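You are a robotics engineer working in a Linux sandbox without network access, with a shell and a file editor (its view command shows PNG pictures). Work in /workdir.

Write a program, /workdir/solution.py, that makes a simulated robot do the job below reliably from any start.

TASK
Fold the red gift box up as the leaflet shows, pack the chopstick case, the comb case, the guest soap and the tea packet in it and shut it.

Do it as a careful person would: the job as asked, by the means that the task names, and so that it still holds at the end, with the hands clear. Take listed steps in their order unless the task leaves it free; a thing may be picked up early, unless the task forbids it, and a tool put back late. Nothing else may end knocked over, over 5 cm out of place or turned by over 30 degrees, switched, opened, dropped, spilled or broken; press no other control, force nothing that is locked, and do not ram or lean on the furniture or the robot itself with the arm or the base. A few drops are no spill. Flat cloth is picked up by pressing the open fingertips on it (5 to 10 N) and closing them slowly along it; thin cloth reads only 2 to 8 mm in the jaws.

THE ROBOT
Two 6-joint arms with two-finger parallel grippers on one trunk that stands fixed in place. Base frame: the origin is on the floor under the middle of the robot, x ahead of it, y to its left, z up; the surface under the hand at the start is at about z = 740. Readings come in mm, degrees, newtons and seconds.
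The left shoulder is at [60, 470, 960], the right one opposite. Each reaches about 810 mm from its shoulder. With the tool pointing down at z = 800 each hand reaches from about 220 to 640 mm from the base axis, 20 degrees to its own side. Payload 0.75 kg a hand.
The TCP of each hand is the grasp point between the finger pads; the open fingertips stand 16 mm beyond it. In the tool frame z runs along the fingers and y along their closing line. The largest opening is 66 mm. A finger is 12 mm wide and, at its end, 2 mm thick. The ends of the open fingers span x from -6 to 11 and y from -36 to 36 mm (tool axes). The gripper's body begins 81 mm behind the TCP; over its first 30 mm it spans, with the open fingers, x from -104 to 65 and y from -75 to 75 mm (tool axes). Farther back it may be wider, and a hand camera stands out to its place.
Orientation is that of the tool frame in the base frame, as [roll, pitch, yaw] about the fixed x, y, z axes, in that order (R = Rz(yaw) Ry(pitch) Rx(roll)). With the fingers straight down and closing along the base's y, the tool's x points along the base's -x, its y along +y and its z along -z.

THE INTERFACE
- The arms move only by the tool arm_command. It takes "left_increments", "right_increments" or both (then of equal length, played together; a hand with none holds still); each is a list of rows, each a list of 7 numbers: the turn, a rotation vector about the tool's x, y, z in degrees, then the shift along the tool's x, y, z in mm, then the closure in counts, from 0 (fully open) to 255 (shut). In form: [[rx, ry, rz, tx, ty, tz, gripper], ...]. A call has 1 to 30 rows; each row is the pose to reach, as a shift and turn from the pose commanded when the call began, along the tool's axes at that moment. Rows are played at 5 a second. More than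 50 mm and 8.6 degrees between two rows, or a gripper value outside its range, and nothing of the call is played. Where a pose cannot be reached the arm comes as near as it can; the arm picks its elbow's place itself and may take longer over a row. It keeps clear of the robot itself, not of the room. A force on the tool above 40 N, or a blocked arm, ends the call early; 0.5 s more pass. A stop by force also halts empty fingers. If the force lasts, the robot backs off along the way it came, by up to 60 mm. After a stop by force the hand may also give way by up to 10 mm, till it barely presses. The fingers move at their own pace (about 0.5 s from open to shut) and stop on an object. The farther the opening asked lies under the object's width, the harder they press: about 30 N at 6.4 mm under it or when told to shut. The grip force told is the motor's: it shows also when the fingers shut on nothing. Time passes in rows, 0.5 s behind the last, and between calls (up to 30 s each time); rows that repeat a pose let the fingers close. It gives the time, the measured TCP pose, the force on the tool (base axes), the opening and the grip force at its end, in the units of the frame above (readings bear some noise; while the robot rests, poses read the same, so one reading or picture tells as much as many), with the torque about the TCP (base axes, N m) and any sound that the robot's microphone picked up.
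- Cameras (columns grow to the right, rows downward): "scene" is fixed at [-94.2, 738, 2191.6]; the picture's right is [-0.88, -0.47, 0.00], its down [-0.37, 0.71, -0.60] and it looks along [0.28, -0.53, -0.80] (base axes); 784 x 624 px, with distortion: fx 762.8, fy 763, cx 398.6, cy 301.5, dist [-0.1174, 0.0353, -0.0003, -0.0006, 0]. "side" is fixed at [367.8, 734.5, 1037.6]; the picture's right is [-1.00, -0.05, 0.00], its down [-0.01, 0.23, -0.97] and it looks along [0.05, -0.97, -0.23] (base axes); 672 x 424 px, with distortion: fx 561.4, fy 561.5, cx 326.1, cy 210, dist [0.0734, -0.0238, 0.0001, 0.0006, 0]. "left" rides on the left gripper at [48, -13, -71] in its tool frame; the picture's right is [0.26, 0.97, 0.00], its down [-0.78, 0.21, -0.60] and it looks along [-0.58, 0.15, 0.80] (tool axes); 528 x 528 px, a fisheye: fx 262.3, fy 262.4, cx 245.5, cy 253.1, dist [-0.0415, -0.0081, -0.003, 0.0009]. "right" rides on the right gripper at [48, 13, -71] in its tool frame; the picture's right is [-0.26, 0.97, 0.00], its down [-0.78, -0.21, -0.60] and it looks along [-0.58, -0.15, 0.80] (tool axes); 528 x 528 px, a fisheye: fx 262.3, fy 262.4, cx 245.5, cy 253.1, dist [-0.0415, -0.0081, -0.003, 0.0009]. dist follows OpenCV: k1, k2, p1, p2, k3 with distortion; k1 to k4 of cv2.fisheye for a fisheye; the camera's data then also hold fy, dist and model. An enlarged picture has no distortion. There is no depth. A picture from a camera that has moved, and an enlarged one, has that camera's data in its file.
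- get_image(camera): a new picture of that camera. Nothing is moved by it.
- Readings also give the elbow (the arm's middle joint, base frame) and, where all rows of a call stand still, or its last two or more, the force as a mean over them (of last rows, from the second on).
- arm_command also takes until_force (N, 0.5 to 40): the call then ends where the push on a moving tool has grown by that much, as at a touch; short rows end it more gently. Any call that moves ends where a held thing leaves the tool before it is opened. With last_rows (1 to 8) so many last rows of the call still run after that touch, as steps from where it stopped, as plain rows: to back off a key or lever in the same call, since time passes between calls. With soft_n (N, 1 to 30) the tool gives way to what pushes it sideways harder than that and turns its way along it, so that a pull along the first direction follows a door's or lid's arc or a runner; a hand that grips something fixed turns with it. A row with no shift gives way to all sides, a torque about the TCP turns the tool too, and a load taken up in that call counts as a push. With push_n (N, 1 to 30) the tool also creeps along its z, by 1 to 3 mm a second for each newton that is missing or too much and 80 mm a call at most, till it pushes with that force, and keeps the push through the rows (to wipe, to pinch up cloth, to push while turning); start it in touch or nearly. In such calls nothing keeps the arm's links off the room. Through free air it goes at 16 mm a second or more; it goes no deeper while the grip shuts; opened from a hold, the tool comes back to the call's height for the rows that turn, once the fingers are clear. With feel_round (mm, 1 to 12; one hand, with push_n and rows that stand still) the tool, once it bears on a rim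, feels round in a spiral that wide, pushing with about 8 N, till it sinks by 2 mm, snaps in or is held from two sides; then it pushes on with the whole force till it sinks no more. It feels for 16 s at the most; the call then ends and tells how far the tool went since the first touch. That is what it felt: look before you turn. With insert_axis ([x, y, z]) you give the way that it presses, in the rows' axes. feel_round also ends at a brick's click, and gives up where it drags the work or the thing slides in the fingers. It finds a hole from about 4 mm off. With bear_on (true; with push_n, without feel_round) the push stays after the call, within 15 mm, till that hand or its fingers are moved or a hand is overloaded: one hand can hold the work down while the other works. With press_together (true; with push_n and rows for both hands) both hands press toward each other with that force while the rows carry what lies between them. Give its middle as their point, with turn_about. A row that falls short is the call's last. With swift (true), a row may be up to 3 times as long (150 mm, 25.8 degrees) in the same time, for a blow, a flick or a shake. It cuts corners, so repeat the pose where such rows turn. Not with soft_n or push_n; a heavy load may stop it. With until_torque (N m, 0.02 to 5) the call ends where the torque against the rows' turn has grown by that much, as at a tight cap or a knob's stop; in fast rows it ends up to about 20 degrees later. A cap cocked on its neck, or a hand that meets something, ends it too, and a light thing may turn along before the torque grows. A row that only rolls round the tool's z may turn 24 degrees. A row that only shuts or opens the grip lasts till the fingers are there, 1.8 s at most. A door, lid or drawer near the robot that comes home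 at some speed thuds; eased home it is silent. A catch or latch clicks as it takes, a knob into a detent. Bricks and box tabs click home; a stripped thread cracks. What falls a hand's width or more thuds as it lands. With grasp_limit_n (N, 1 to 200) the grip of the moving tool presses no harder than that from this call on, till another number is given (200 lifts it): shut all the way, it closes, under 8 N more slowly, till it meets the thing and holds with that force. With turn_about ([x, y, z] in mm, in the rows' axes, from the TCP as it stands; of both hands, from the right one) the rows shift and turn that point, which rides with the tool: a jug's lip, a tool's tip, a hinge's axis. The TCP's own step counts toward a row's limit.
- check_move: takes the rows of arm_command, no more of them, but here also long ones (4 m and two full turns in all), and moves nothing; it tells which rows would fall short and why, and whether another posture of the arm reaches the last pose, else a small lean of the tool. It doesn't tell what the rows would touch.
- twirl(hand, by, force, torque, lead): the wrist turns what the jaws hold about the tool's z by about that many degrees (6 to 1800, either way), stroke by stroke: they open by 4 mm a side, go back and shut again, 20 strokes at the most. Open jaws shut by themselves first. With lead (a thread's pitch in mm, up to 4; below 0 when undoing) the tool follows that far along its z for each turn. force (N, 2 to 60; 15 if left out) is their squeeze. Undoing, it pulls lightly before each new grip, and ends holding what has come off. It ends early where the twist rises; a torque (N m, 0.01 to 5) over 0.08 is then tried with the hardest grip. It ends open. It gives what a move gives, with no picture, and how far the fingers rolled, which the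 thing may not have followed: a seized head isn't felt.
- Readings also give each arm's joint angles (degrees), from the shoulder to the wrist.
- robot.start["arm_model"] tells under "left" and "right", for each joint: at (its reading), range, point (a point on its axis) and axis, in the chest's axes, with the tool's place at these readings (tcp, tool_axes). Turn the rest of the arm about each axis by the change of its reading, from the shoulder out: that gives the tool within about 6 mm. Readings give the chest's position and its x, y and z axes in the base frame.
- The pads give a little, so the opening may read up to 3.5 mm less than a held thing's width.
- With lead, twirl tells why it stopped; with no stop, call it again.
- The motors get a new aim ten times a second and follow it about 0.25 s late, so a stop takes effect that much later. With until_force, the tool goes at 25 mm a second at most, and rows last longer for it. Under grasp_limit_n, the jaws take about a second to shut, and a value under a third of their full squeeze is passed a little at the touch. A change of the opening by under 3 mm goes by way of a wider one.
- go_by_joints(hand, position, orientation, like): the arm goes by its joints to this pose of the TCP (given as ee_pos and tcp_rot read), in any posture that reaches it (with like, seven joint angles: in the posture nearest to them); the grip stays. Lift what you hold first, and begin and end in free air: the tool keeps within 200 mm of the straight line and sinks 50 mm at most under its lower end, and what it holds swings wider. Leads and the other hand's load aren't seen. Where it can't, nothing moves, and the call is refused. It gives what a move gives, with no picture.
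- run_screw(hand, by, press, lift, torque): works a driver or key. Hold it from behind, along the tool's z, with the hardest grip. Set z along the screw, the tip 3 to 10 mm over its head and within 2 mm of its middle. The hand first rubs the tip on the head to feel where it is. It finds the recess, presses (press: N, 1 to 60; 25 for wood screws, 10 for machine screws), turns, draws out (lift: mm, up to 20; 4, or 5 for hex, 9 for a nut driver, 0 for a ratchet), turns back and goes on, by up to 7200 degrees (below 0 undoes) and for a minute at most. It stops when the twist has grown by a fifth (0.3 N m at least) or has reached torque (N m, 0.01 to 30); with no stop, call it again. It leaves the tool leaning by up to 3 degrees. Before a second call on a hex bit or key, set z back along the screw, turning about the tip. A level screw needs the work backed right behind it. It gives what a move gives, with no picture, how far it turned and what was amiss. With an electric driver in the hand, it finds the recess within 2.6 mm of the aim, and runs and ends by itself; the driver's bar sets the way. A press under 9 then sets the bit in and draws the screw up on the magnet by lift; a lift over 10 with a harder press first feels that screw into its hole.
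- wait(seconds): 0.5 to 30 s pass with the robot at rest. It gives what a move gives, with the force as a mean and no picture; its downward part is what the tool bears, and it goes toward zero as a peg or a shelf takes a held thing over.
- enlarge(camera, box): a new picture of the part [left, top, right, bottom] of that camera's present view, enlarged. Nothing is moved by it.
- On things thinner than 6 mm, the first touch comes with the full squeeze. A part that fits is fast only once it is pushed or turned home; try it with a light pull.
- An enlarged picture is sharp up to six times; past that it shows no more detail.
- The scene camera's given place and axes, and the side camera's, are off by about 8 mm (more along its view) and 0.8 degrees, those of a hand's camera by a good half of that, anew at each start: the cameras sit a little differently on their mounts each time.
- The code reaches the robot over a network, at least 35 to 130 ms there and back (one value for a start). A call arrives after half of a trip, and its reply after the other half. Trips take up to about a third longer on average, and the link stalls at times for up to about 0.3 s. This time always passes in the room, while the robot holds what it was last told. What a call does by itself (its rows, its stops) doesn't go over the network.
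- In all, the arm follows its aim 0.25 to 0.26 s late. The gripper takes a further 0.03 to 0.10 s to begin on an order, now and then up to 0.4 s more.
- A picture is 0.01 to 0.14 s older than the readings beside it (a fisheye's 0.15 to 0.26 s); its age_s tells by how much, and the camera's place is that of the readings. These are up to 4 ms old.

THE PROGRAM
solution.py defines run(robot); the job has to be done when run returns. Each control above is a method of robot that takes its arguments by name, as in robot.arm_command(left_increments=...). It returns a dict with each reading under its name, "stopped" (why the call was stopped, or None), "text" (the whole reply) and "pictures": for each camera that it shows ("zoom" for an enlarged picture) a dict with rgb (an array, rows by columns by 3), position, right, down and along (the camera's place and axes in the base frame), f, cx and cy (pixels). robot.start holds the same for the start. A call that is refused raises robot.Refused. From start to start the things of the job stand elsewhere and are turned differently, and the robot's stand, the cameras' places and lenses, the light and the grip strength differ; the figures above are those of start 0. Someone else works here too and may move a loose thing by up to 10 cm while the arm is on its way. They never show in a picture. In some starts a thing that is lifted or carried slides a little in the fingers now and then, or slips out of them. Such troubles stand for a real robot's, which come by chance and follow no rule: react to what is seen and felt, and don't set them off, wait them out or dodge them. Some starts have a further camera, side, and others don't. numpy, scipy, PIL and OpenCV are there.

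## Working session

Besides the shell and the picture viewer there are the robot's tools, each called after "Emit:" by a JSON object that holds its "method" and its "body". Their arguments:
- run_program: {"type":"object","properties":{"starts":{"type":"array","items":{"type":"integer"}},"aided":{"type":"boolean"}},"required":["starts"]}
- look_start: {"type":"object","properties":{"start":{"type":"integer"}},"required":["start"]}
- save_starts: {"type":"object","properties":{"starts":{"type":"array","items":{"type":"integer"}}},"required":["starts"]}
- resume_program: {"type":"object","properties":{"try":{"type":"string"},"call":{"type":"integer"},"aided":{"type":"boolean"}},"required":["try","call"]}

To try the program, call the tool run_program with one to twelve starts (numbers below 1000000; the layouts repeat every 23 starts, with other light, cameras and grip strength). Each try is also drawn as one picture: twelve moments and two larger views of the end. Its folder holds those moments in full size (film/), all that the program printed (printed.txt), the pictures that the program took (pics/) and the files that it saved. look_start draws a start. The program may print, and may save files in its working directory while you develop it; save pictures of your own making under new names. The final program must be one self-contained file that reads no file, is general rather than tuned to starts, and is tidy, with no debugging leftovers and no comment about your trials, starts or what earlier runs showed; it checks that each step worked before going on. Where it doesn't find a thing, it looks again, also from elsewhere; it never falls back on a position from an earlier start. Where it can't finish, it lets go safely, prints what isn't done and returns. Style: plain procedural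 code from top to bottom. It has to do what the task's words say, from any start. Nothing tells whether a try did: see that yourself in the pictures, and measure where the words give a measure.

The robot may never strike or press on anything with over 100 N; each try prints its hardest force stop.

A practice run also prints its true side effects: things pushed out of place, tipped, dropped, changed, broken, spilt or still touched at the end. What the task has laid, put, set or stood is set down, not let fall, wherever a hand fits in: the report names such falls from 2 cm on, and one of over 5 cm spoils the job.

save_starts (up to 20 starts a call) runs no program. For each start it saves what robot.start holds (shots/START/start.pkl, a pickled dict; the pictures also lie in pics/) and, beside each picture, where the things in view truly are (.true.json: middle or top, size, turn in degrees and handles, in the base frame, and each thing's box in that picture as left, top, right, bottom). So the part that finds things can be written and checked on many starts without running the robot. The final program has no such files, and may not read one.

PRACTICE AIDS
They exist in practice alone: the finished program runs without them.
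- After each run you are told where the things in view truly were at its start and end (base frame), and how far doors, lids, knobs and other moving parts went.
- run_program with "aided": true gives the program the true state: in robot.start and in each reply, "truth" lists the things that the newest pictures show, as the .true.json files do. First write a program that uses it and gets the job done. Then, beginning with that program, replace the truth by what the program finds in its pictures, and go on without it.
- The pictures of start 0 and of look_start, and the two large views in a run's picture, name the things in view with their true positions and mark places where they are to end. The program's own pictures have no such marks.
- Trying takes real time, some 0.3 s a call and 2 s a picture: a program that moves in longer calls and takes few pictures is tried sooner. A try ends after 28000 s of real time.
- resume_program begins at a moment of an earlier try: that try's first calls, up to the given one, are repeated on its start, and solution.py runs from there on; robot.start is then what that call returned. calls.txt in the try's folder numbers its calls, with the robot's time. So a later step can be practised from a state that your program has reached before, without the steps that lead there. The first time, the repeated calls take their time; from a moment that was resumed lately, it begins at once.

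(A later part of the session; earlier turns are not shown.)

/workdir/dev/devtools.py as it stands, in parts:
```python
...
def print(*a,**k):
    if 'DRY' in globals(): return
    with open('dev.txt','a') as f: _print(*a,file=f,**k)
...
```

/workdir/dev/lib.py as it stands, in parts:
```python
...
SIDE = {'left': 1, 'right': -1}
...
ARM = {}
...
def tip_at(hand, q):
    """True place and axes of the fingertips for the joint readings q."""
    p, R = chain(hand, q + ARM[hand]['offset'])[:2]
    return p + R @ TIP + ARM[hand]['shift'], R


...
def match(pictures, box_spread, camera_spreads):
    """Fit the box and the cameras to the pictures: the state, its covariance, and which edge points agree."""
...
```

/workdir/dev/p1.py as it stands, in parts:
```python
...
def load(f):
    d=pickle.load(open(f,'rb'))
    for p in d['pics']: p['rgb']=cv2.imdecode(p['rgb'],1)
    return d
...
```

```bash
cd /workdir && for s in 148 156 157 154; do echo == $s; grep -E "follow|\] out" runs/071_start$s/dev.txt | grep -E "Lwing" | cut -c1-170; done; echo; for s in 148 151; do echo == $s; grep -E "follow|\] out" runs/071_start$s/dev.txt | grep -E "Rwing" | cut -c1-170; done; grep -n "ITEMS =" -A6 src/*.py
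```

```text
== 148
  [589] follow [ 60.8 133.  105.7] F [ 9.9 -3.  -4.7] Lwing=9.1 lid=0.9? back=85.4? [353.0, -22.0, 741.0] 0.0 0 gap 0.2
  [590] follow [ 49.3 134.  105.3] F [10.1 -2.8 -6.2] Lwing=17.3 lid=0.9? back=85.4? [352.0, -22.0, 741.0] 0.0 0 gap 0.2
  [591] follow [ 31.6 125.5 106. ] F [10.6 -2.5 -6.2] Lwing=45.0 lid=0.9? back=85.4? [352.0, -22.0, 741.0] 1.0 0 gap 0.2
  [592] follow [ 21.8 114.5 105.8] F [ 8.2 -2.  -6.3] Lwing=65.8 lid=0.9? back=85.4? [351.0, -22.0, 741.0] 1.0 0 gap 0.2
  [593] follow [ 19.1  99.9 106.3] F [ 7.2 -3.1 -6.8] Lwing=86.9 lid=0.9? back=85.4? [351.0, -22.0, 741.0] 1.0 0 gap 0.2
  [594] follow [ 20.6  86.8 103.4] F [-4.5  4.3  4.5] Lwing=105.3 lid=0.9? back=85.4? [351.0, -22.0, 741.0] 1.0 0 gap 0.2
  [595] follow [ 26.9  74.8 104.2] F [-5.6  5.8  4.1] Lwing=122.7 lid=0.9? back=85.4? [351.0, -22.0, 741.0] 1.0 0 gap 0.2
  [596] follow [ 32.4  65.6 105.6] F [-5.4  6.   3.2] Lwing=135.3 lid=-0.3 back=85.4? [351.0, -22.0, 741.0] 1.0 0 gap 0.2
  [597] follow [ 37.6  61.5 105.5] F [-5.7  5.9  3.3] Lwing=142.9 lid=-1.2 back=85.4? [351.0, -22.0, 741.0] 1.0 0 gap 0.2
  [599] follow [ 25.9  72.6 106.7] F [ 6.4 -5.5 -6.5] Lwing=122.3 lid=-1.5? back=85.4? [352.0, -22.0, 741.0] 0.0 0 gap 0.2
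  [600] follow [ 22.   89.4 106.6] F [ 7.  -5.1 -7. ] Lwing=100.9 lid=-1.5? back=85.4? [352.0, -22.0, 741.0] 0.0 0 gap 0.2
  [601] follow [ 21.  112.7 102.7] F [-6.9  3.4  2.5] Lwing=85.6 lid=-1.5? back=85.4? [352.0, -22.0, 741.0] 0.0 0 gap 0.2
  [602] out [ 21.4 164.9 133.7] F [ 6.9 -4.2 -6.1] Lwing=85.5 lid=-1.5? back=85.3 [352.0, -22.0, 741.0] 0.0 0 gap 0.2
== 156
  [584] follow [ 60.4 134.1 105.2] F [ 9.4 -2.9 -5.8] Lwing=7.1 lid=2.9? back=85.7? [350.0, -33.0, 741.0] 0.0 0 gap 0.2
  [585] follow [ 49.5 133.6 106.3] F [ 9.  -2.9 -4.8] Lwing=16.2 lid=2.9? back=85.7? [349.0, -32.0, 741.0] 0.0 0 gap 0.2
  [586] follow [ 33.3 126.4 106.1] F [ 8.5 -2.4 -0.8] Lwing=40.3 lid=2.9? back=85.7? [349.0, -32.0, 741.0] 0.0 0 gap 0.2
  [587] follow [ 22.9 115.  106. ] F [ 8.1 -2.4 -6.8] Lwing=62.9 lid=2.9? back=85.7? [349.0, -32.0, 741.0] 0.0 0 gap 0.2
  [588] follow [ 19.3  99.7 106.4] F [ 6.7 -2.2 -5. ] Lwing=86.5 lid=2.9? back=85.7? [349.0, -32.0, 741.0] 0.0 0 gap 0.2
  [589] follow [ 22.   86.  105.5] F [-4.9  5.8  4.4] Lwing=106.9 lid=2.9? back=85.7? [349.0, -32.0, 741.0] 0.0 0 gap 0.2
  [590] follow [ 28.2  75.  104.9] F [-4.4  5.5  3.1] Lwing=124.7 lid=2.9? back=85.7? [349.0, -32.0, 741.0] 0.0 0 gap 0.2
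  [591] follow [ 32.6  65.4 105.5] F [-4.7  6.1  4.2] Lwing=137.8 lid=2.0 back=85.7? [349.0, -32.0, 741.0] 0.0 0 gap 0.2
  [592] follow [ 36.4  59.6 106.1] F [-4.8  5.1  2.7] Lwing=143.9 lid=-0.4 back=85.7? [349.0, -32.0, 741.0] 0.0 0 gap 0.2
  [594] follow [ 25.5  73.4 106.5] F [ 5.7 -5.6 -6.7] Lwing=121.6 lid=-0.4? back=85.7? [349.0, -32.0, 741.0] 0.0 0 gap 0.2
  [595] follow [ 22.2  90.  106.3] F [ 4.2 -4.4 -4.9] Lwing=99.7 lid=-0.4? back=85.7? [349.0, -32.0, 741.0] 0.0 0 gap 0.2
  [596] follow [ 23.2 111.4 104.9] F [-3.9  1.3  3.1] Lwing=86.3 lid=-0.4? back=85.7? [349.0, -32.0, 741.0] 0.0 0 gap 0.2
  [597] out [ 23.1 164.9 134.6] F [ 6.5 -3.6 -5.4] Lwing=86.3 lid=-0.4? back=85.7 [349.0, -32.0, 741.0] 0.0 0 gap 0.2
== 157
  [576] follow [ 63.5 133.  106.2] F [10.1 -4.4 -5.7] Lwing=4.3 lid=0.4? back=85.8? [341.0, -29.0, 741.0] -1.0 0 gap 0.0
  [577] follow [ 53.  132.9 106.3] F [ 9.4 -2.6 -6.5] Lwing=11.9 lid=0.4? back=85.8? [341.0, -29.0, 741.0] 0.0 0 gap 0.0
  [578] follow [ 37.2 127.9 107.3] F [ 9.2 -2.1 -5.4] Lwing=31.5 lid=0.4? back=85.8? [340.0, -29.0, 741.0] 0.0 0 gap 0.0
  [579] follow [ 25.9 115.4 108.7] F [ 5.3 -0.8 -5.9] Lwing=57.8 lid=0.4? back=85.8? [339.0, -28.0, 741.0] 1.0 0 gap 0.0
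  [580] follow [ 24.   99.3 109.7] F [ 7.5 -2.4 -7. ] Lwing=88.9 lid=0.4? back=85.8? [339.0, -28.0, 741.0] 1.0 0 gap 0.0
  [581] follow [ 22.4  85.8 104.5] F [-0.3  1.6  4.2] Lwing=110.9 lid=0.4? back=85.8? [339.0, -28.0, 741.0] 1.0 0 gap 0.0
  [582] follow [ 31.9  73.5 108. ] F [-4.   5.8  3. ] Lwing=131.0 lid=-0.9 back=85.8? [339.0, -28.0, 741.0] 1.0 0 gap 0.0
  [583] follow [ 34.8  65.7 108.2] F [-5.5  5.5  3.5] Lwing=141.1 lid=-1.9 back=85.8? [339.0, -28.0, 741.0] 1.0 0 gap 0.0
  [584] follow [ 40.6  60.5 107.5] F [-5.1  4.7  3.7] Lwing=150.4 lid=-2.7 back=85.8? [339.0, -28.0, 741.0] 1.0 0 gap 0.0
  [586] follow [ 29.5  73.3 110.4] F [ 5.2 -5.7 -6.2] Lwing=126.7 lid=-2.5 back=85.8? [340.0, -28.0, 741.0] 0.0 0 gap 0.0
  [587] follow [ 24.9  89.4 108.2] F [ 1.8 -1.2  1.2] Lwing=103.9 lid=-2.5? back=85.8? [340.0, -28.0, 741.0] 0.0 0 gap 0.0
  [588] follow [ 25.1 111.2 106.7] F [-5.6  3.3  2.6] Lwing=90.2 lid=-2.5? back=85.8? [340.0, -28.0, 741.0] 0.0 0 gap 0.0
  [589] out [ 24.6 163.8 136.6] F [ 6.7 -4.4 -6. ] Lwing=90.2 lid=-2.5? back=85.7 [340.0, -28.0, 741.0] 0.0 0 gap 0.0
== 154
  [597] follow [ 63.4 132.  105.8] F [10.6 -3.7 -7. ] Lwing=6.4 lid=0.8? back=85.1? [342.0, -32.0, 741.0] -1.0 0 gap 0.0
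  [598] follow [ 50.6 134.  107.1] F [11.1 -3.  -6.4] Lwing=13.6 lid=0.8? back=85.1? [341.0, -32.0, 741.0] 0.0 0 gap 0.0
  [599] follow [ 35.7 126.9 107.6] F [ 8.5 -2.4 -6.2] Lwing=37.2 lid=0.8? back=85.1? [341.0, -32.0, 741.0] 0.0 0 gap 0.0
  [600] follow [ 25.8 114.8 107.7] F [ 9.5 -2.6 -6.5] Lwing=62.6 lid=0.8? back=85.1? [340.0, -32.0, 741.0] 0.0 0 gap 0.0
  [601] follow [ 21.3  99.2 107.3] F [ 7.5 -3.5 -6.7] Lwing=88.6 lid=0.8? back=85.1? [340.0, -32.0, 741.0] 0.0 0 gap 0.0
  [602] follow [ 23.1  87.1 108.3] F [-4.5  5.4  2.6] Lwing=107.4 lid=0.8? back=85.1? [340.0, -32.0, 741.0] 0.0 0 gap 0.0
  [603] follow [ 28.3  73.6 104.6] F [-5.5  5.5  4.9] Lwing=127.2 lid=0.8? back=85.1? [340.0, -32.0, 741.0] 0.0 0 gap 0.0
  [604] follow [ 36.1  65.3 107.2] F [-6.4  6.3  4.2] Lwing=139.6 lid=-1.5 back=85.1? [340.0, -32.0, 741.0] 0.0 0 gap 0.0
  [605] follow [ 38.9  60.5 106.8] F [-6.8  6.2  2.6] Lwing=145.5 lid=-2.2 back=85.1? [340.0, -32.0, 741.0] 0.0 0 gap 0.0
  [607] follow [ 29.   73.2 108.8] F [ 5.9 -6.8 -6.7] Lwing=124.0 lid=-2.3 back=85.1? [341.0, -32.0, 741.0] 0.0 0 gap 0.0
  [608] follow [ 24.3  89.9 107.6] F [ 7.2 -5.7 -6.3] Lwing=101.7 lid=-2.3? back=85.1? [341.0, -32.0, 741.0] 0.0 0 gap 0.0
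  [609] follow [ 26.1 111.9 106. ] F [-6.   2.9  4. ] Lwing=87.4 lid=-2.3? back=85.1? [341.0, -32.0, 741.0] 0.0 0 gap 0.0
  [610] out [ 26.  163.2 136.8] F [ 7.  -3.9 -5.7] Lwing=87.3 lid=-2.3? back=85.0 [341.0, -32.0, 741.0] 0.0 0 gap 0.0

== 148
  [626] follow [  64.6 -132.5  104.5] F [ 9.8  2.2 -5.5] Rwing=3.6 lid=-0.8? back=85.3? [352.0, -23.0, 741.0] 0.0 0 gap 0.0
  [627] follow [  53.2 -133.1  106.9] F [ 8.4  1.2 -6.7] Rwing=11.4 lid=-0.8? back=85.3? [351.0, -23.0, 741.0] 0.0 0 gap 0.0
  [628] follow [  38.9 -127.8  108.2] F [ 8.5  0.8 -5.8] Rwing=30.4 lid=-0.8? back=85.3? [351.0, -23.0, 741.0] 0.0 0 gap 0.0
  [629] follow [  27.3 -114.4  109. ] F [ 7.5  1.  -5.5] Rwing=59.1 lid=-0.8? back=85.3? [350.0, -23.0, 741.0] -1.0 0 gap 0.0
  [630] follow [ 23.9 -99.8 109.7] F [ 7.2  1.  -6. ] Rwing=85.3 lid=-0.8? back=85.3? [350.0, -23.0, 741.0] -1.0 0 gap 0.0
  [631] follow [ 25.9 -86.8 109.5] F [ 5.   1.3 -4.4] Rwing=108.2 lid=-0.8? back=85.3? [350.0, -23.0, 741.0] -1.0 0 gap 0.0
  [632] follow [ 30.2 -73.9 107.8] F [-5.8 -5.   3.4] Rwing=128.5 lid=1.8 back=85.3? [350.0, -23.0, 741.0] -1.0 0 gap 0.0
  [633] follow [ 37.4 -65.4 108. ] F [-5.2 -4.   3.3] Rwing=141.5 lid=-1.3 back=85.3? [350.0, -23.0, 741.0] -1.0 0 gap 0.0
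  [634] follow [ 40.6 -60.8 106.2] F [-4.3 -3.9  3.4] Rwing=147.6 lid=-2.5 back=85.3? [350.0, -23.0, 741.0] -1.0 0 gap 0.0
  [636] follow [ 32.1 -73.9 108.7] F [ 5.3  4.9 -7. ] Rwing=125.3 lid=-2.3 back=85.3? [351.0, -23.0, 741.0] 0.0 0 gap 0.0
  [637] follow [ 26.8 -89.5 110. ] F [ 5.3  3.8 -5.5] Rwing=101.3 lid=-2.3? back=85.3? [351.0, -23.0, 741.0] 0.0 0 gap 0.0
  [638] follow [  25.8 -112.8  108.4] F [-6.2 -1.5  3.2] Rwing=89.1 lid=-2.3? back=85.3? [351.0, -23.0, 741.0] 0.0 0 gap 0.0
  [639] out [  26.6 -164.8  137.2] F [ 5.4  2.7 -4.8] Rwing=89.1 lid=-2.3? back=85.3 [351.0, -23.0, 741.0] 0.0 0 gap 0.0
== 151
  [603] follow [  64.6 -132.2  105.2] F [ 7.8  1.9 -5.1] Rwing=3.4 lid=-0.8? back=85.5? [349.0, -32.0, 741.0] -2.0 0 gap 0.0
  [604] follow [  53.  -133.4  106.7] F [ 8.6  1.9 -5.9] Rwing=12.5 lid=-0.8? back=85.5? [348.0, -32.0, 741.0] -2.0 0 gap 0.0
  [605] follow [  38.7 -126.9  108.5] F [ 9.4  1.1 -5.5] Rwing=29.4 lid=-0.8? back=85.5? [347.0, -32.0, 741.0] -3.0 0 gap 0.0
  [606] follow [  27.2 -114.9  108.7] F [ 7.9  1.9 -6.7] Rwing=57.7 lid=-0.8? back=85.5? [347.0, -32.0, 741.0] -3.0 0 gap 0.0
  [607] follow [ 23.2 -99.8 109.1] F [ 7.6  1.4 -6.4] Rwing=85.8 lid=-0.8? back=85.5? [347.0, -32.0, 741.0] -3.0 0 gap 0.0
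  [608] follow [ 26.3 -86.7 108.8] F [ 4.  -0.5 -3.8] Rwing=109.7 lid=-0.8? back=85.5? [347.0, -32.0, 741.0] -3.0 0 gap 0.0
  [609] follow [ 30.8 -74.3 108.4] F [-4.7 -5.8  4.4] Rwing=129.3 lid=0.6 back=85.5? [347.0, -32.0, 741.0] -3.0 0 gap 0.0
  [610] follow [ 36.4 -65.3 107.5] F [-5.1 -6.1  3.1] Rwing=141.4 lid=-2.1 back=85.5? [347.0, -32.0, 741.0] -3.0 0 gap 0.0
  [611] follow [ 42.1 -60.7 107.5] F [-5.6 -5.4  4.3] Rwing=150.2 lid=-2.8 back=85.5? [347.0, -32.0, 741.0] -3.0 0 gap 0.0
  [613] follow [ 31.8 -73.2 108.7] F [ 5.4  4.1 -7. ] Rwing=127.3 lid=-2.7 back=85.5? [347.0, -32.0, 741.0] -3.0 0 gap 0.0
  [614] follow [ 26.3 -89.6 109.2] F [ 6.7  4.  -6.8] Rwing=102.8 lid=-2.7? back=85.5? [347.0, -32.0, 741.0] -3.0 0 gap 0.0
  [615] follow [  26.4 -112.6  109. ] F [-5.5 -2.2  3. ] Rwing=90.2 lid=-2.7? back=85.5? [347.0, -32.0, 741.0] -3.0 0 gap 0.0
  [616] out [  26.7 -164.7  137.5] F [ 6.7  3.2 -5.4] Rwing=90.2 lid=-2.7? back=85.5 [347.0, -32.0, 741.0] -3.0 0 gap 0.0
src/f_things.py:6:ITEMS = {'guest soap': (62, 40, 18), 'tea packet': (58, 42, 18), 'comb case': (85, 36, 16),
src/f_things.py-7-         'chopstick case': (140, 26, 17)}
src/f_things.py-8-# name: x, y, yaw of each that lies on the table
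src/f_things.py-9-LYING = {}
src/f_things.py-10-
src/f_things.py-11-
src/f_things.py-12-def colours(picture):
```

```bash
cd /workdir && cat src/d_cam.py; cat src/i_pack.py | sed -n 1,200p
```

```text
# ---------------------------------------------------------------- cameras

FIXED = np.full(6, 1e-3)
CELL = 3
GRID = np.stack(np.meshgrid(np.arange(200.0, 780, CELL), np.arange(-680.0, 460, CELL), TABLE, indexing='ij'), -1)[:, :, 0]


def camera_pose(picture):
    u, _, vt = np.linalg.svd(np.stack([picture['right'], picture['down'], picture['along']], 1))
    return u @ vt, np.array(picture['position'], float)


def project(picture, points, pose=None):
    R, t = pose or picture['pose']
    c = (np.asarray(points, float) - t) @ R
    x, y, z = c[..., 0], c[..., 1], c[..., 2]
    k = picture.get('dist')
    if picture.get('model') == 'fisheye':
        r = np.hypot(x, y) + 1e-9
        angle = np.arctan2(r, z)
        a2 = np.minimum(angle, 1.5) ** 2
        s = angle * (1 + a2 * (k[0] + a2 * (k[1] + a2 * (k[2] + a2 * k[3])))) / r
        a, b = x * s, y * s
    else:
        a, b = x / np.maximum(z, 1e-3), y / np.maximum(z, 1e-3)
        if picture.get('model') == 'radial':
            r2 = np.minimum(a * a + b * b, 1.5)
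            s = 1 + r2 * (k[0] + r2 * (k[1] + r2 * k[4]))
            a, b = (a * s + 2 * k[2] * a * b + k[3] * (r2 + 2 * a * a),
                    b * s + k[2] * (r2 + 2 * b * b) + 2 * k[3] * a * b)
    return np.stack([picture['f'] * a + picture['cx'], picture.get('fy', picture['f']) * b + picture['cy']], -1)


def hand_camera(hand, q):
    """True pose of a hand's camera at the joint readings q."""
    s, mount = SIDE[hand], ARM[hand]['mount']
    p, R = tip_at(hand, q)
    axes = np.array([[0.2559 * s, -0.7757, -0.5769], [0.9667, 0.2054 * s, 0.1525 * s], [0, -0.5968, 0.8024]])
    return R @ turn(mount[3:]) @ axes, p + R @ (vec(48, -13 * s, -70.5) + mount[:3] - TIP)


def take(camera):
    picture = STATE['robot'].get_image(camera=camera)['pictures'][camera]
    return with_pose(picture, camera)


def with_pose(picture, camera):
    """Add the camera's true pose to a picture, as far as it is known."""
    picture['camera'] = camera
    if camera in SIDE:
        picture['joints'] = read_joints(camera)
        picture['pose'] = hand_camera(camera, picture['joints'])
    else:
        picture['pose'] = corrected(camera_pose(picture), STATE['scene error'])
    return picture


def corrected(pose, error):
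    return turn(error[3:]) @ pose[0], pose[1] + error[:3]


def zoom(centre, half):
    """An enlarged picture of the scene camera, reaching half mm to each side of a point."""
    scene = with_pose(dict(STATE['robot'].start['pictures']['scene']), 'scene')
    size = vec(*scene['rgb'].shape[1::-1])
    reach = np.minimum(size * half * scene['f'] / np.linalg.norm(centre - scene['pose'][1]) / size[1], size / 2)
    middle = np.clip(project(scene, centre), reach, size - reach)
    box = np.r_[middle - reach, middle + reach].astype(int).tolist()
    return with_pose(STATE['robot'].enlarge(camera='scene', box=box)['pictures']['zoom'], 'scene')


def card_maps(picture):
    """How red each pixel is, and its green value, in which card and table differ most."""
    if 'red' not in picture:
        f = cv2.GaussianBlur(picture['rgb'].astype(np.float32), (0, 0), 0.6) + 2
        picture['red'], picture['green'] = (f[..., 0] - np.maximum(f[..., 1], f[..., 2])) / f[..., 0], f[..., 1]
    return picture['red'], picture['green']


def find_edges(picture, pixels, normals, reach):
    """Offset along each normal to the nearest step from card to something bright, and whether there is one."""
    red, green = card_maps(picture)
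    s = np.arange(-reach - 3, reach + 3.01, 0.5)
    c = pixels[:, None, :] + s[None, :, None] * normals[:, None, :]
    r, g = (map_coordinates(m, [c[..., 1], c[..., 0]], order=1) for m in (red, green))
    middle, g0, g1 = (g[:, :-12] + g[:, 12:]) / 2, g[:, 6:-6], g[:, 7:-5]
    step = (r[:, :-12] > 0.42) & (r[:, 12:] < 0.25) & (g[:, 12:] > 1.6 * g[:, :-12]) & (g0 <= middle) & (g1 > middle)
    offsets = s[6:-6] + 0.5 * (middle - g0) / np.maximum(g1 - g0, 1e-3)
    best = np.arange(len(pixels)), np.argmin(np.where(step, np.abs(offsets), 1e9), 1)
    return offsets[best], step[best]


def card_evidence(picture):
    """1 where card shows, -1 where something bright shows, 0 where dark things may hide either."""
    if 'evidence' not in picture:
        red, green = card_maps(picture)
        evidence = (red > 0.38).astype(np.float32) - ((red < 0.25) & (green > 0.5 * np.percentile(green, 90)))
        picture['evidence'] = cv2.blur(evidence, (3, 3))
    return picture['evidence']


def silhouette(picture, corners, pose, scale):
    """The mask of the box in a picture of that scale."""
    mask = np.zeros(np.ceil(scale * vec(*picture['rgb'].shape[:2])).astype(int), np.uint8)
    pixels = np.int32(np.clip(project(picture, corners, pose) * scale, -2000, 2000) * 16)
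    for ring in np.split(pixels, np.flatnonzero(np.diff(RIM_PANEL)) + 1):
        cv2.fillPoly(mask, [ring], 1, shift=4)
    return mask


def unpack(pictures, x):
    """A state is the box's values followed by six errors for each picture's camera."""
    return dict(zip(BOX, x)), [corrected(p['pose'], e) for p, e in zip(pictures, x[len(BOX):].reshape(-1, 6))]


def covered(pictures, x):
    """The area of card, less that of bright things, that the box covers in this state; mm2 across the views."""
    box, poses = unpack(pictures, x)
    R, t = rim_frames(box)
    corners, total = np.einsum('nij,nj->ni', R, RIM_CORNER) + t, 0
    for picture, pose in zip(pictures, poses):
        mask = silhouette(picture, corners, pose, 0.5)
        pixel = 2 * np.linalg.norm(picture['pose'][1] - at(0, 0, 0)) / picture['f']
        total += pixel ** 2 * cv2.mean(card_evidence(picture)[::2, ::2], mask)[0] * cv2.countNonZero(mask)
    return total


def search(pictures, x0, spread):
    """Vary the state's uncertain values one by one till the box covers the card best."""
    def score(x):
        return covered(pictures, x) - 40 * np.log1p(((x - x0) / spread) ** 2).sum()

    x, best = x0, score(x0)
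    for size, trials in ((1, (-3, -2, -1, 1, 2, 3)), (0.5, (-1, 1)), (0.25, (-1, 1)), (0.12, (-1, 1))):
        for _ in range(4):
            before = best
            for i in np.flatnonzero(size * spread >= np.where(spread > 3, 1, 99)):
                options = [x + k * size * spread[i] * np.eye(len(x))[i] for k in trials]
                value, option = max(((score(option), option) for option in options), key=lambda pair: pair[0])
                if value > best:
                    x, best = option, value
            if best < before + 30:
                break
    return x


def edge_equations(picture, box, pose, reach):
    """How far the box's silhouette lies from the card's edges, and how that changes with the box and the camera."""
    R, t = rim_frames(box)
    points, outward, corners = (np.einsum('nij,nj->ni', R, a) for a in (RIM_POINT, RIM_OUT, RIM_CORNER))
    points, face = points + t, R[:, :, 2]
    pixels = project(picture, points, pose)
    slope = np.stack([project(picture, points + e, pose) - pixels for e in np.eye(3)], 2)
    along = np.einsum('nij,nj->ni', slope, np.cross(face, outward))
    normals = np.stack([along[:, 1], -along[:, 0]], 1) / (np.linalg.norm(along, axis=1)[:, None] + 1e-9)
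    normals *= np.sign(np.einsum('ni,nij,nj->n', normals, slope, outward))[:, None]
    g = np.einsum('ni,nij->nj', normals, slope)
    pixels = pixels + CARD / 2 * np.abs((g * face).sum(1))[:, None] * normals
    mask, beyond = silhouette(picture, corners + t, pose, 1), pixels + 3.5 * normals
    free = np.flatnonzero(map_coordinates(mask, beyond.T[::-1], order=0, cval=1) == 0)
    offsets, found = find_edges(picture, pixels[free], normals[free], reach)
    use = free[found]
    g, points, placed = g[use], points[use], frames(box)

    def turning(axis, point):
        return np.radians(np.cross(points - point, g) @ axis)

    creases = np.stack([turning(placed[n][0] @ PANELS[n][2], placed[n][0] @ vec(*PANELS[n][1], 0) + placed[n][1])
                        for n in CREASES], 1) * RIM_TURNS[use]
    return (offsets[found], np.c_[g[:, :2], turning(Z, placed['base'][1]), creases],
            -np.c_[g, turning(np.eye(3), pose[1])])


def match(pictures, box_spread, camera_spreads):
    """Fit the box and the cameras to the pictures: the state, its covariance, and which edge points agree."""
    x0 = np.r_[list(BOX.values()), np.zeros(6 * len(pictures))]
    spread = np.concatenate([[box_spread.get(name, 1e-3) for name in BOX], *camera_spreads])
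    x = search(pictures, x0, spread)
    for reach in (14, 10, 7, 5, 4, 3, 3):
        (box, poses), rows = unpack(pictures, x), []
        for k, (picture, pose) in enumerate(zip(pictures, poses)):
            d, by_box, by_camera = edge_equations(picture, box, pose, reach)
            rows.append(np.c_[d, by_box, np.kron(np.eye(len(pictures))[k], by_camera)])
        rows, dx = np.vstack(rows), np.zeros(len(x))
        d, J = rows[:, 0], rows[:, 1:]
        for width in 0.15 * reach * vec(3, 2, 1, 1, 1):
            w = 1 / (1 + ((d - J @ dx) / width) ** 2) / (width + 0.3) ** 2
            prior = 1 / (spread ** 2 + (x + dx - x0) ** 2 / 4)
            weight = J.T @ (J * w[:, None]) + np.diag(prior)
            dx = np.linalg.solve(weight, J.T @ (w * d) - prior * (x - x0))
        x = x + dx
    return x, np.linalg.inv(weight), np.abs(d - J @ dx) < 1


def with_angle(x, name, angle):
    return np.where(np.arange(len(x)) == list(BOX).index(name), angle, x)


def rim_contrast(pictures, x, name):
    """How much the last picture's brightness changes across a panel's free edges in this state."""
    (box, poses), picture = unpack(pictures, x), pictures[-1]
    (R, t), (_, point, axis, _) = frames(box)[name], PANELS[name]
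    own = (RIM_PANEL == list(PANELS).index(name)) & (np.linalg.norm(np.cross(RIM_POINT - vec(*point, 0), axis), axis=1) > 12)
    pixels, ahead = (project(picture, (RIM_POINT[own] + k * np.cross(RIM_OUT[own], Z)) @ R.T + t, poses[-1]) for k in (0, 1))
    normals = (ahead - pixels)[:, ::-1] * (1, -1) / np.linalg.norm(ahead - pixels, axis=1)[:, None]
    light = np.log(cv2.GaussianBlur(picture['rgb'][..., 0].astype(np.float32), (0, 0), 0.7) + 3)
    inner, outer = (map_coordinates(light, (pixels + k * normals).T[::-1], order=1) for k in (-2, 2))
    return np.minimum(np.abs(inner - outer), 0.25).mean()


def locate(pictures, loose):
    """Take the box's place and the angles of the loose creases from the pictures; False if they don't show it."""
    def area(state):
        return covered(pictures, state)

    def fit_from(state):
        BOX.update(zip(BOX, state))
        return match(pictures, spread, slack)[::2]

    spread = {**dict.fromkeys(CREASES, 1.5), **dict.fromkeys(loose, 9), 'x': 8, 'y': 8, 'yaw': 3.5}
    slack = [vec(1.5, 1.5, 1.5, 0.3, 0.3, 0.3) if picture['camera'] in SIDE else FIXED for picture in pictures]
    before = np.r_[list(BOX.values()), np.zeros(6 * len(pictures))]
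    x, agreed = fit_from(before)
    if agreed.sum() < 80 or agreed.mean() < 0.65:
        shifts = itertools.product(range(-110, 111, 22), range(-110, 111, 22), range(-36, 37, 12))
        moved = max((before + np.pad(shift, (0, len(before) - 3)) for shift in shifts), key=area)
        x, agreed = max((x, agreed), fit_from(moved), key=lambda fit: fit[1].sum())
    swung = max((with_angle(x, name, angle) for name in loose for angle in range(0, 111, 10)), key=area, default=x)
    if area(swung) > area(x) + 1000:
        x, agreed = fit_from(swung)
    for name in loose:
        expected = with_angle(x, name, before[list(BOX).index(name)])
        if area(expected) > area(x) + 150:
            x = expected
        if name.endswith(('ear', 'wing')):
            # such a flap lies within the box's outline at most angles, so its own edges have to tell
            options = [with_angle(x, name, angle) for angle in range(0, 121, 5)]
            least = max(map(area, options)) - 250
            x = max((option for option in options if area(option) > least),
                    key=lambda option: rim_contrast(pictures, option, name))
    found = agreed.sum() >= 50 and agreed.mean() >= 0.5
    for name, old, new in zip(BOX, before, x):
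        BOX[name] = new if found and name in ('x', 'y', 'yaw', *loose) else old
    looked(pictures, loose, before, x, agreed)  #dev
    return found


def top_view(picture, values, height):
    """A picture's values as they fall on the level plane at that height over the table; 0 outside the picture."""
    pixels = project(picture, GRID + height * Z).astype(np.float32)
    return cv2.remap(values.astype(np.float32), pixels[..., 0], pixels[..., 1], cv2.INTER_LINEAR)


def best_place(evidence, shapes, yaws, allowed=1):
    """Where weighted outlines [(weight, points)] lie best on a top view's evidence: (score per area, x, y, yaw)."""
    half = int(max(np.linalg.norm(points, axis=1).max() for _, points in shapes) / CELL) + 1
    places = []
    for yaw in yaws:
        template = np.zeros((2 * half + 1,) * 2, np.float32)
        for weight, points in shapes:
            cells = np.array(points) @ rot(Z, yaw)[:2, :2].T / CELL + half
            cv2.fillPoly(template, [np.int32(16 * cells[:, ::-1])], weight, shift=4)
        score = allowed * cv2.filter2D(evidence, -1, template / np.abs(template).sum(), borderType=cv2.BORDER_CONSTANT)
        cell = np.unravel_index(np.argmax(score), score.shape)
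        places.append((score[cell], *GRID[cell][:2], yaw))
    return max(places)


# ---------------------------------------------------------------- picking and placing

# name: u and v in the box, the height it rests at, the directions that the hand may give it, how far off its middle it is held
PLACES = {'guest soap': (-2, 52, CARD, (180,), 9), 'tea packet': (-2, -52, CARD, (180,), 9),
          'comb case': (1, 0, CARD, (180,), 12), 'chopstick case': (-14, 0, CARD + 18, (90, -90), 0)}
# the grips on whose way the hand has run into something
BLOCKED = []


def nearest_hand(place):
    return 'left' if place[1] > -60 else 'right'


def free_hands():
    """The hands that are not holding the box down."""
    return [hand for hand in SIDE if not ARM[hand]['push'].any()]


def seek(name):
    """Look for a thing where it was last seen, and then all over the table."""
    spots = [LYING.pop(name)[:2]] if name in LYING else []
    for spot in spots + [box_place()[:2], *vec((360, 200), (540, 130), (360, -400), (540, -400), (540, -200))]:
        hand, pictures = nearest_hand(spot), []
        if hand not in free_hands():
            continue
        for back in (50, 170):
            above = vec(np.clip(spot[0] - back, 250, 480), spot[1], TABLE + 240), tool(0, 0, 0)
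            if joints_for(hand, *above) is None:
                continue
            travel(hand, *above, OPEN)
            regain(hand)
            rest()
            pictures.append(take(hand))
            place = find_item(name, pictures + [take('scene')], spot)
            if place is not None:
                LYING[name] = place
                STATE['solid'] = STATE['solid'][distance_to(name, place, STATE['solid']) > 12]
                return
    raise Failed('the %s is not to be seen' % name)


def grip_pose(name, place, flip, along, across=0, skew=0):
    """The hand's pose on a thing that lies at a place; the hand may lean along it and across it, and stand askew."""
    spin = place[2] + flip
    R = rot(Z, spin + skew) @ rot(X, across) @ tool(0, along, 0)
    low = 5 + ITEMS[name][1] / 2 * abs(R[2, 1])
    return vec(*place[:2], TABLE + low) + PLACES[name][4] * vec(cosd(spin), sind(spin), 0), R


def opening(name):
    return min(66, ITEMS[name][1] + 22)


def can_reach(hand, name, p, R, margin):
    """Whether the arm takes that pose well and the hand keeps the margin from all else."""
    return (ease(hand, p, R) > min(0, (margin - 8) / 1.5) and ease(hand, p + 100 * Z, R) > -10
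            and room(p, R, opening(name), STATE['solid']) > margin - 6
            and room(p, R, opening(name), np.vstack([loose_things(name), FIXTURES])) > margin
            and all(np.linalg.norm(p - p0) > 30 or np.linalg.norm(turn_vector(R @ R0.T)) > 14 for p0, R0 in BLOCKED))


def hands_by_nearness(name):
    return sorted(free_hands(), key=lambda hand: -SIDE[hand] * LYING[name][1])


def in_tray(name):
    return np.all(np.abs(in_box(np.r_[LYING[name][:2], TABLE])[:2]) < (50, 95))


def packing_plan(name, margins):
    """The hand, its grip on the thing and its way into the box; None if the thing is in or lies too awkwardly."""
    if in_tray(name):
        return None
    u, v, floor, directions, _ = PLACES[name]
    for margin, along, across, hand, flip, direction in itertools.product(
            margins, (0, 8, 16), (0, -8, 8), hands_by_nearness(name), (0, 180), directions):
        p, R = grip_pose(name, (*at(u, v, 0)[:2], BOX['yaw'] + direction), 0, along, -8 * np.sign(v))
        if ease(hand, p, R) > 0 and can_reach(hand, name, *grip_pose(name, LYING[name], flip, along, across), margin):
            p = p + floor * Z
            return hand, (flip, along, across), [(at(-40, 0.8 * v, 105), R), (p - 65 * R[:, 2], R), (p, R)]
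    return None


def shifting_plan(name, busy):
    """The hand, its grip on the thing and its way to a handy place clear of the busy points; None if there is none."""
    taken = np.vstack([busy, patch(TABLE_EDGE, TABLE_EDGE, -600, 400), loose_things(name)[:, :2], STATE['solid'][:, :2]])
    taken = np.unique(np.round(taken / 6), axis=0) * 6
    places = sorted((vec(*place) for place in itertools.product(range(270, 521, 20), range(-540, 341, 15), range(0, 360, 30))),
                    key=lambda place: place[0] + 0.8 * abs(place[1] - LYING[name][1]))
    grips = sorted(itertools.product((0, 180), range(0, 41, 8), (0, -6, 6, -12, 12), (0, -12, 12, -24, 24)),
                   key=lambda grip: grip[1] + 2.5 * abs(grip[2]) + 1.5 * abs(grip[3]))
    for margin in (14, 8, 2):
        ways = ((hand, grip) for grip in grips for hand in hands_by_nearness(name)
                if can_reach(hand, name, *grip_pose(name, LYING[name], *grip), margin))
        for hand, grip in itertools.islice(ways, 1):
            for place in places:
                (p, R), plain = grip_pose(name, place, 0, grip[1]), grip_pose(name, place, 0, 0)
                if (distance_to(name, place, taken).min() > 16 and ease(hand, *plain) > 8
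                        and can_reach(hand, name, p, R, margin) and can_reach(hand, name, *plain, margin)):
                    return hand, grip, [(p + 80 * Z, R), (p + 40 * Z, R), (p, R)]
    return None


def holds(hand, name):
    return -5 < STATE['reply'][hand + '_finger_gap'] - ITEMS[name][1] < 6


def look_down(hand, name):
    """Look at a thing from just above it and note where it lies; gives how far that is from where it was taken to be."""
    before = LYING[name]
    regain(hand)
    rest()
    place = find_item(name, [take(hand)], before, strict=False)
    if place is None:
        seek(name)
        return np.inf
    place[2] = before[2] + (place[2] - before[2] + 90) % 180 - 90
    LYING[name] = place
    return np.abs(place - before).max()


def shows_in_tray(hand, name):
    """Whether the thing, or the glare on it, hides the box's floor where it was laid."""
    regain(hand)
    rest()
    own, glare, card = cover(name, [take(hand)], LYING[name], PLACES[name][2])
    print('  in tray', name, own, glare, card)  #dev
    return own + glare > card


def pick_up(hand, name, p, R):
    move(hand, [(p + 35 * Z, R)], grip=counts(opening(name)))
    move(hand, [(p, R)], 40)
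    set_grip(hand, SHUT, grasp_limit_n=20)
    rep('took', hand)  #dev
    if not holds(hand, name):
        raise Stopped('the jaws did not close on it')
    STATE['carrying'] = name
    move(hand, [(p + 30 * Z, R)], 40)


def put_down(hand, name, way_in):
    """Set the carried thing down at the end of the way in, and come back out."""
    travel(hand, *way_in[0])
    p, R = way_in[-1]
    move(hand, way_in[1:-1] + [(p - 15 * R[:, 2], R)], 80)
    if not holds(hand, name):
        raise Stopped('it slipped out of the jaws')
    move(hand, [(p - 4 * Z, R)], 20)
    rep('down', hand)  #dev
    STATE['carrying'] = None
    set_grip(hand, counts(ITEMS[name][1] + 6), grasp_limit_n=200)
    spin = np.degrees(np.arctan2(-R[0, 1], R[1, 1]))
    LYING[name] = vec(*p[:2], spin) - PLACES[name][4] * vec(cosd(spin), sind(spin), 0)
    move(hand, way_in[-2::-1], 100)
    set_grip(hand, OPEN)


def transfer(name, make_plan):
    """Move a thing as planned, starting over where it has been moved or has slipped; False if there is no plan."""
    for _ in range(7):
        planned = make_plan()
        print('  plan', name, LYING[name], planned and (planned[:2], planned[2][-1][0]))  #dev
        mark(name)  #dev
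        if planned is None:
            return False
        hand, grip, way_in = planned
        p, R = grip_pose(name, LYING[name], *grip)
        travel(hand, p + 100 * Z, R, OPEN)
        if look_down(hand, name) > 12:
            continue
        p, R = grip_pose(name, LYING[name], *grip)
        try:
            pick_up(hand, name, p, R)
            put_down(hand, name, way_in)
        except Failed as trouble:
            print('trouble with the %s: %s' % (name, trouble))
            if STATE['carrying'] and holds(hand, name):
                withdraw(hand, 30, 60)
                put_down(hand, name, [(p + 40 * Z, R), (p, R)])
            elif not STATE['carrying'] and 'force' in str(trouble):
                BLOCKED.append((p, R))
            get_clear(hand)
            seek(name)
            continue
        if (in_tray(name) and shows_in_tray(hand, name)) or look_down(hand, name) < 40:
            return True
    raise Failed('the %s does not stay in the hand' % name)


def patch(x0, x1, y0, y1):
    return np.mgrid[x0:x1 + 1:10, y0:y1 + 1:10].reshape(2, -1).T


def shift(name, busy):
    """Lay a thing in a handy place clear of the busy points; False if there is no way to."""
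    return transfer(name, lambda: shifting_plan(name, busy))
```

```bash
cd /workdir && cat > /tmp/lag.py <<'EOF'
import sys,re,pickle,glob
sys.path.insert(0,'dev')
import numpy as np
import lib
from lib import *
np.set_printoptions(precision=1,suppress=True,linewidth=200)
for d in sorted(glob.glob('runs/071_*'))+['runs/072_start148']:
    cp=pickle.load(open((d if '071' in d else 'runs/071_start148')+'/cp_close_box.pkl','rb'))
    for h in SIDE: ARM[h]=cp['ARM'][h]
    log={}
    with open(d+'/log.pkl','rb') as f:
        try:
            while True:
                n,k,x=pickle.load(f); log[n]=x
        except EOFError: pass
    out=[]
    for l in open(d+'/dev.txt'):
        m=re.match(r'\s+\[(\d+)\] (steer|press) (-?\d+)',l)
        if m:
            x=log[int(m[1])]['left']; lag=tip_at('left',x['q'])[0]-tip_at('left',x['aim'])[0]
            out.append('%s:%.0f,%.0f'%(m[3],lag[0],lag[2]))
    print(d[-3:],' '.join(out))
EOF
python3 /tmp/lag.py
```

```text
148 94:2,-2 82:3,-4 74:1,-1 66:0,-0 60:1,-3 50:-0,-1 40:-3,-0 30:-4,-3 18:-3,-3 13:2,-3 7:3,-4 -1:3,-1
150 95:1,-1 82:3,-4 74:3,-2 66:0,-1 60:2,-1 50:-1,-1 40:-2,-1 30:-2,-1 18:-2,-3 13:1,-3 7:2,-2 -1:1,-1
151 96:1,-3 82:3,-4 74:2,-3 66:1,-1 60:3,0 50:-0,-1 40:0,-0 30:-1,-2 18:-1,-0 13:2,-2 7:2,-2 -1:2,-1
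152 96:1,-1 82:2,-4 74:2,-2 66:0,-0 60:2,-1 50:-1,-1 40:-1,-1 30:-2,-2 18:-2,-2 13:2,-2 7:3,-2 -1:2,-1
153 96:2,-3 82:3,-4 74:2,-2 66:-0,-1 60:2,0 50:-2,-1 40:-2,-0 30:-3,-2 18:-3,-3 13:2,-2 7:4,-1 -1:3,-1
154 95:1,-2 82:3,-4 74:1,-3 66:0,-1 60:0,-0 50:-2,-1 40:-3,-1 30:-2,-2 18:0,-2 13:3,-2 7:3,-3 -1:3,-1
155 93:1,-2 82:2,-5 74:2,-3 66:0,-2 60:1,-0 50:-1,-1 40:-1,0 30:-2,-1 18:-2,-3 13:4,-1 7:3,-1 -1:2,0
156 93:1,-3 82:3,-5 74:2,-4 66:1,-1 60:-0,-2 50:-4,-2 40:-5,-3 30:-5,-2 18:-4,1 13:3,-2 7:3,-3 -1:3,-1
157 95:1,-1 82:3,-5 74:3,-2 66:1,-0 60:0,-1 50:-2,-1 40:-2,-2 30:-2,-3 18:-4,-3 13:2,-2 7:4,-3 -1:4,-1
158 95:-0,-1 82:3,-4 74:2,-2 66:1,-2 60:2,-3 50:-1,-2 40:-1,-1 30:-1,-2 18:-2,-4 13:3,-3 7:4,-3 -1:4,-1
159 95:2,-1 82:4,-4 74:4,-2 66:2,1 60:2,-0 50:-1,0 40:-3,-0 30:-3,-1 18:-4,-4 13:3,-1 7:2,-3 -1:2,-2
160 93:1,-3 82:3,-4 74:3,-3 66:2,-1 60:2,-1 50:-1,-1 40:-0,0 30:-2,-2 18:-0,-2 13:2,-2 7:3,-2 -1:3,-1
148 93:2,-2 82:3,-4 74:2,-2 66:1,-1 60:4,2 50:8,6 40:12,5 30:7,5 18:15,11 13:14,10 7:13,9 -1:15,19
```

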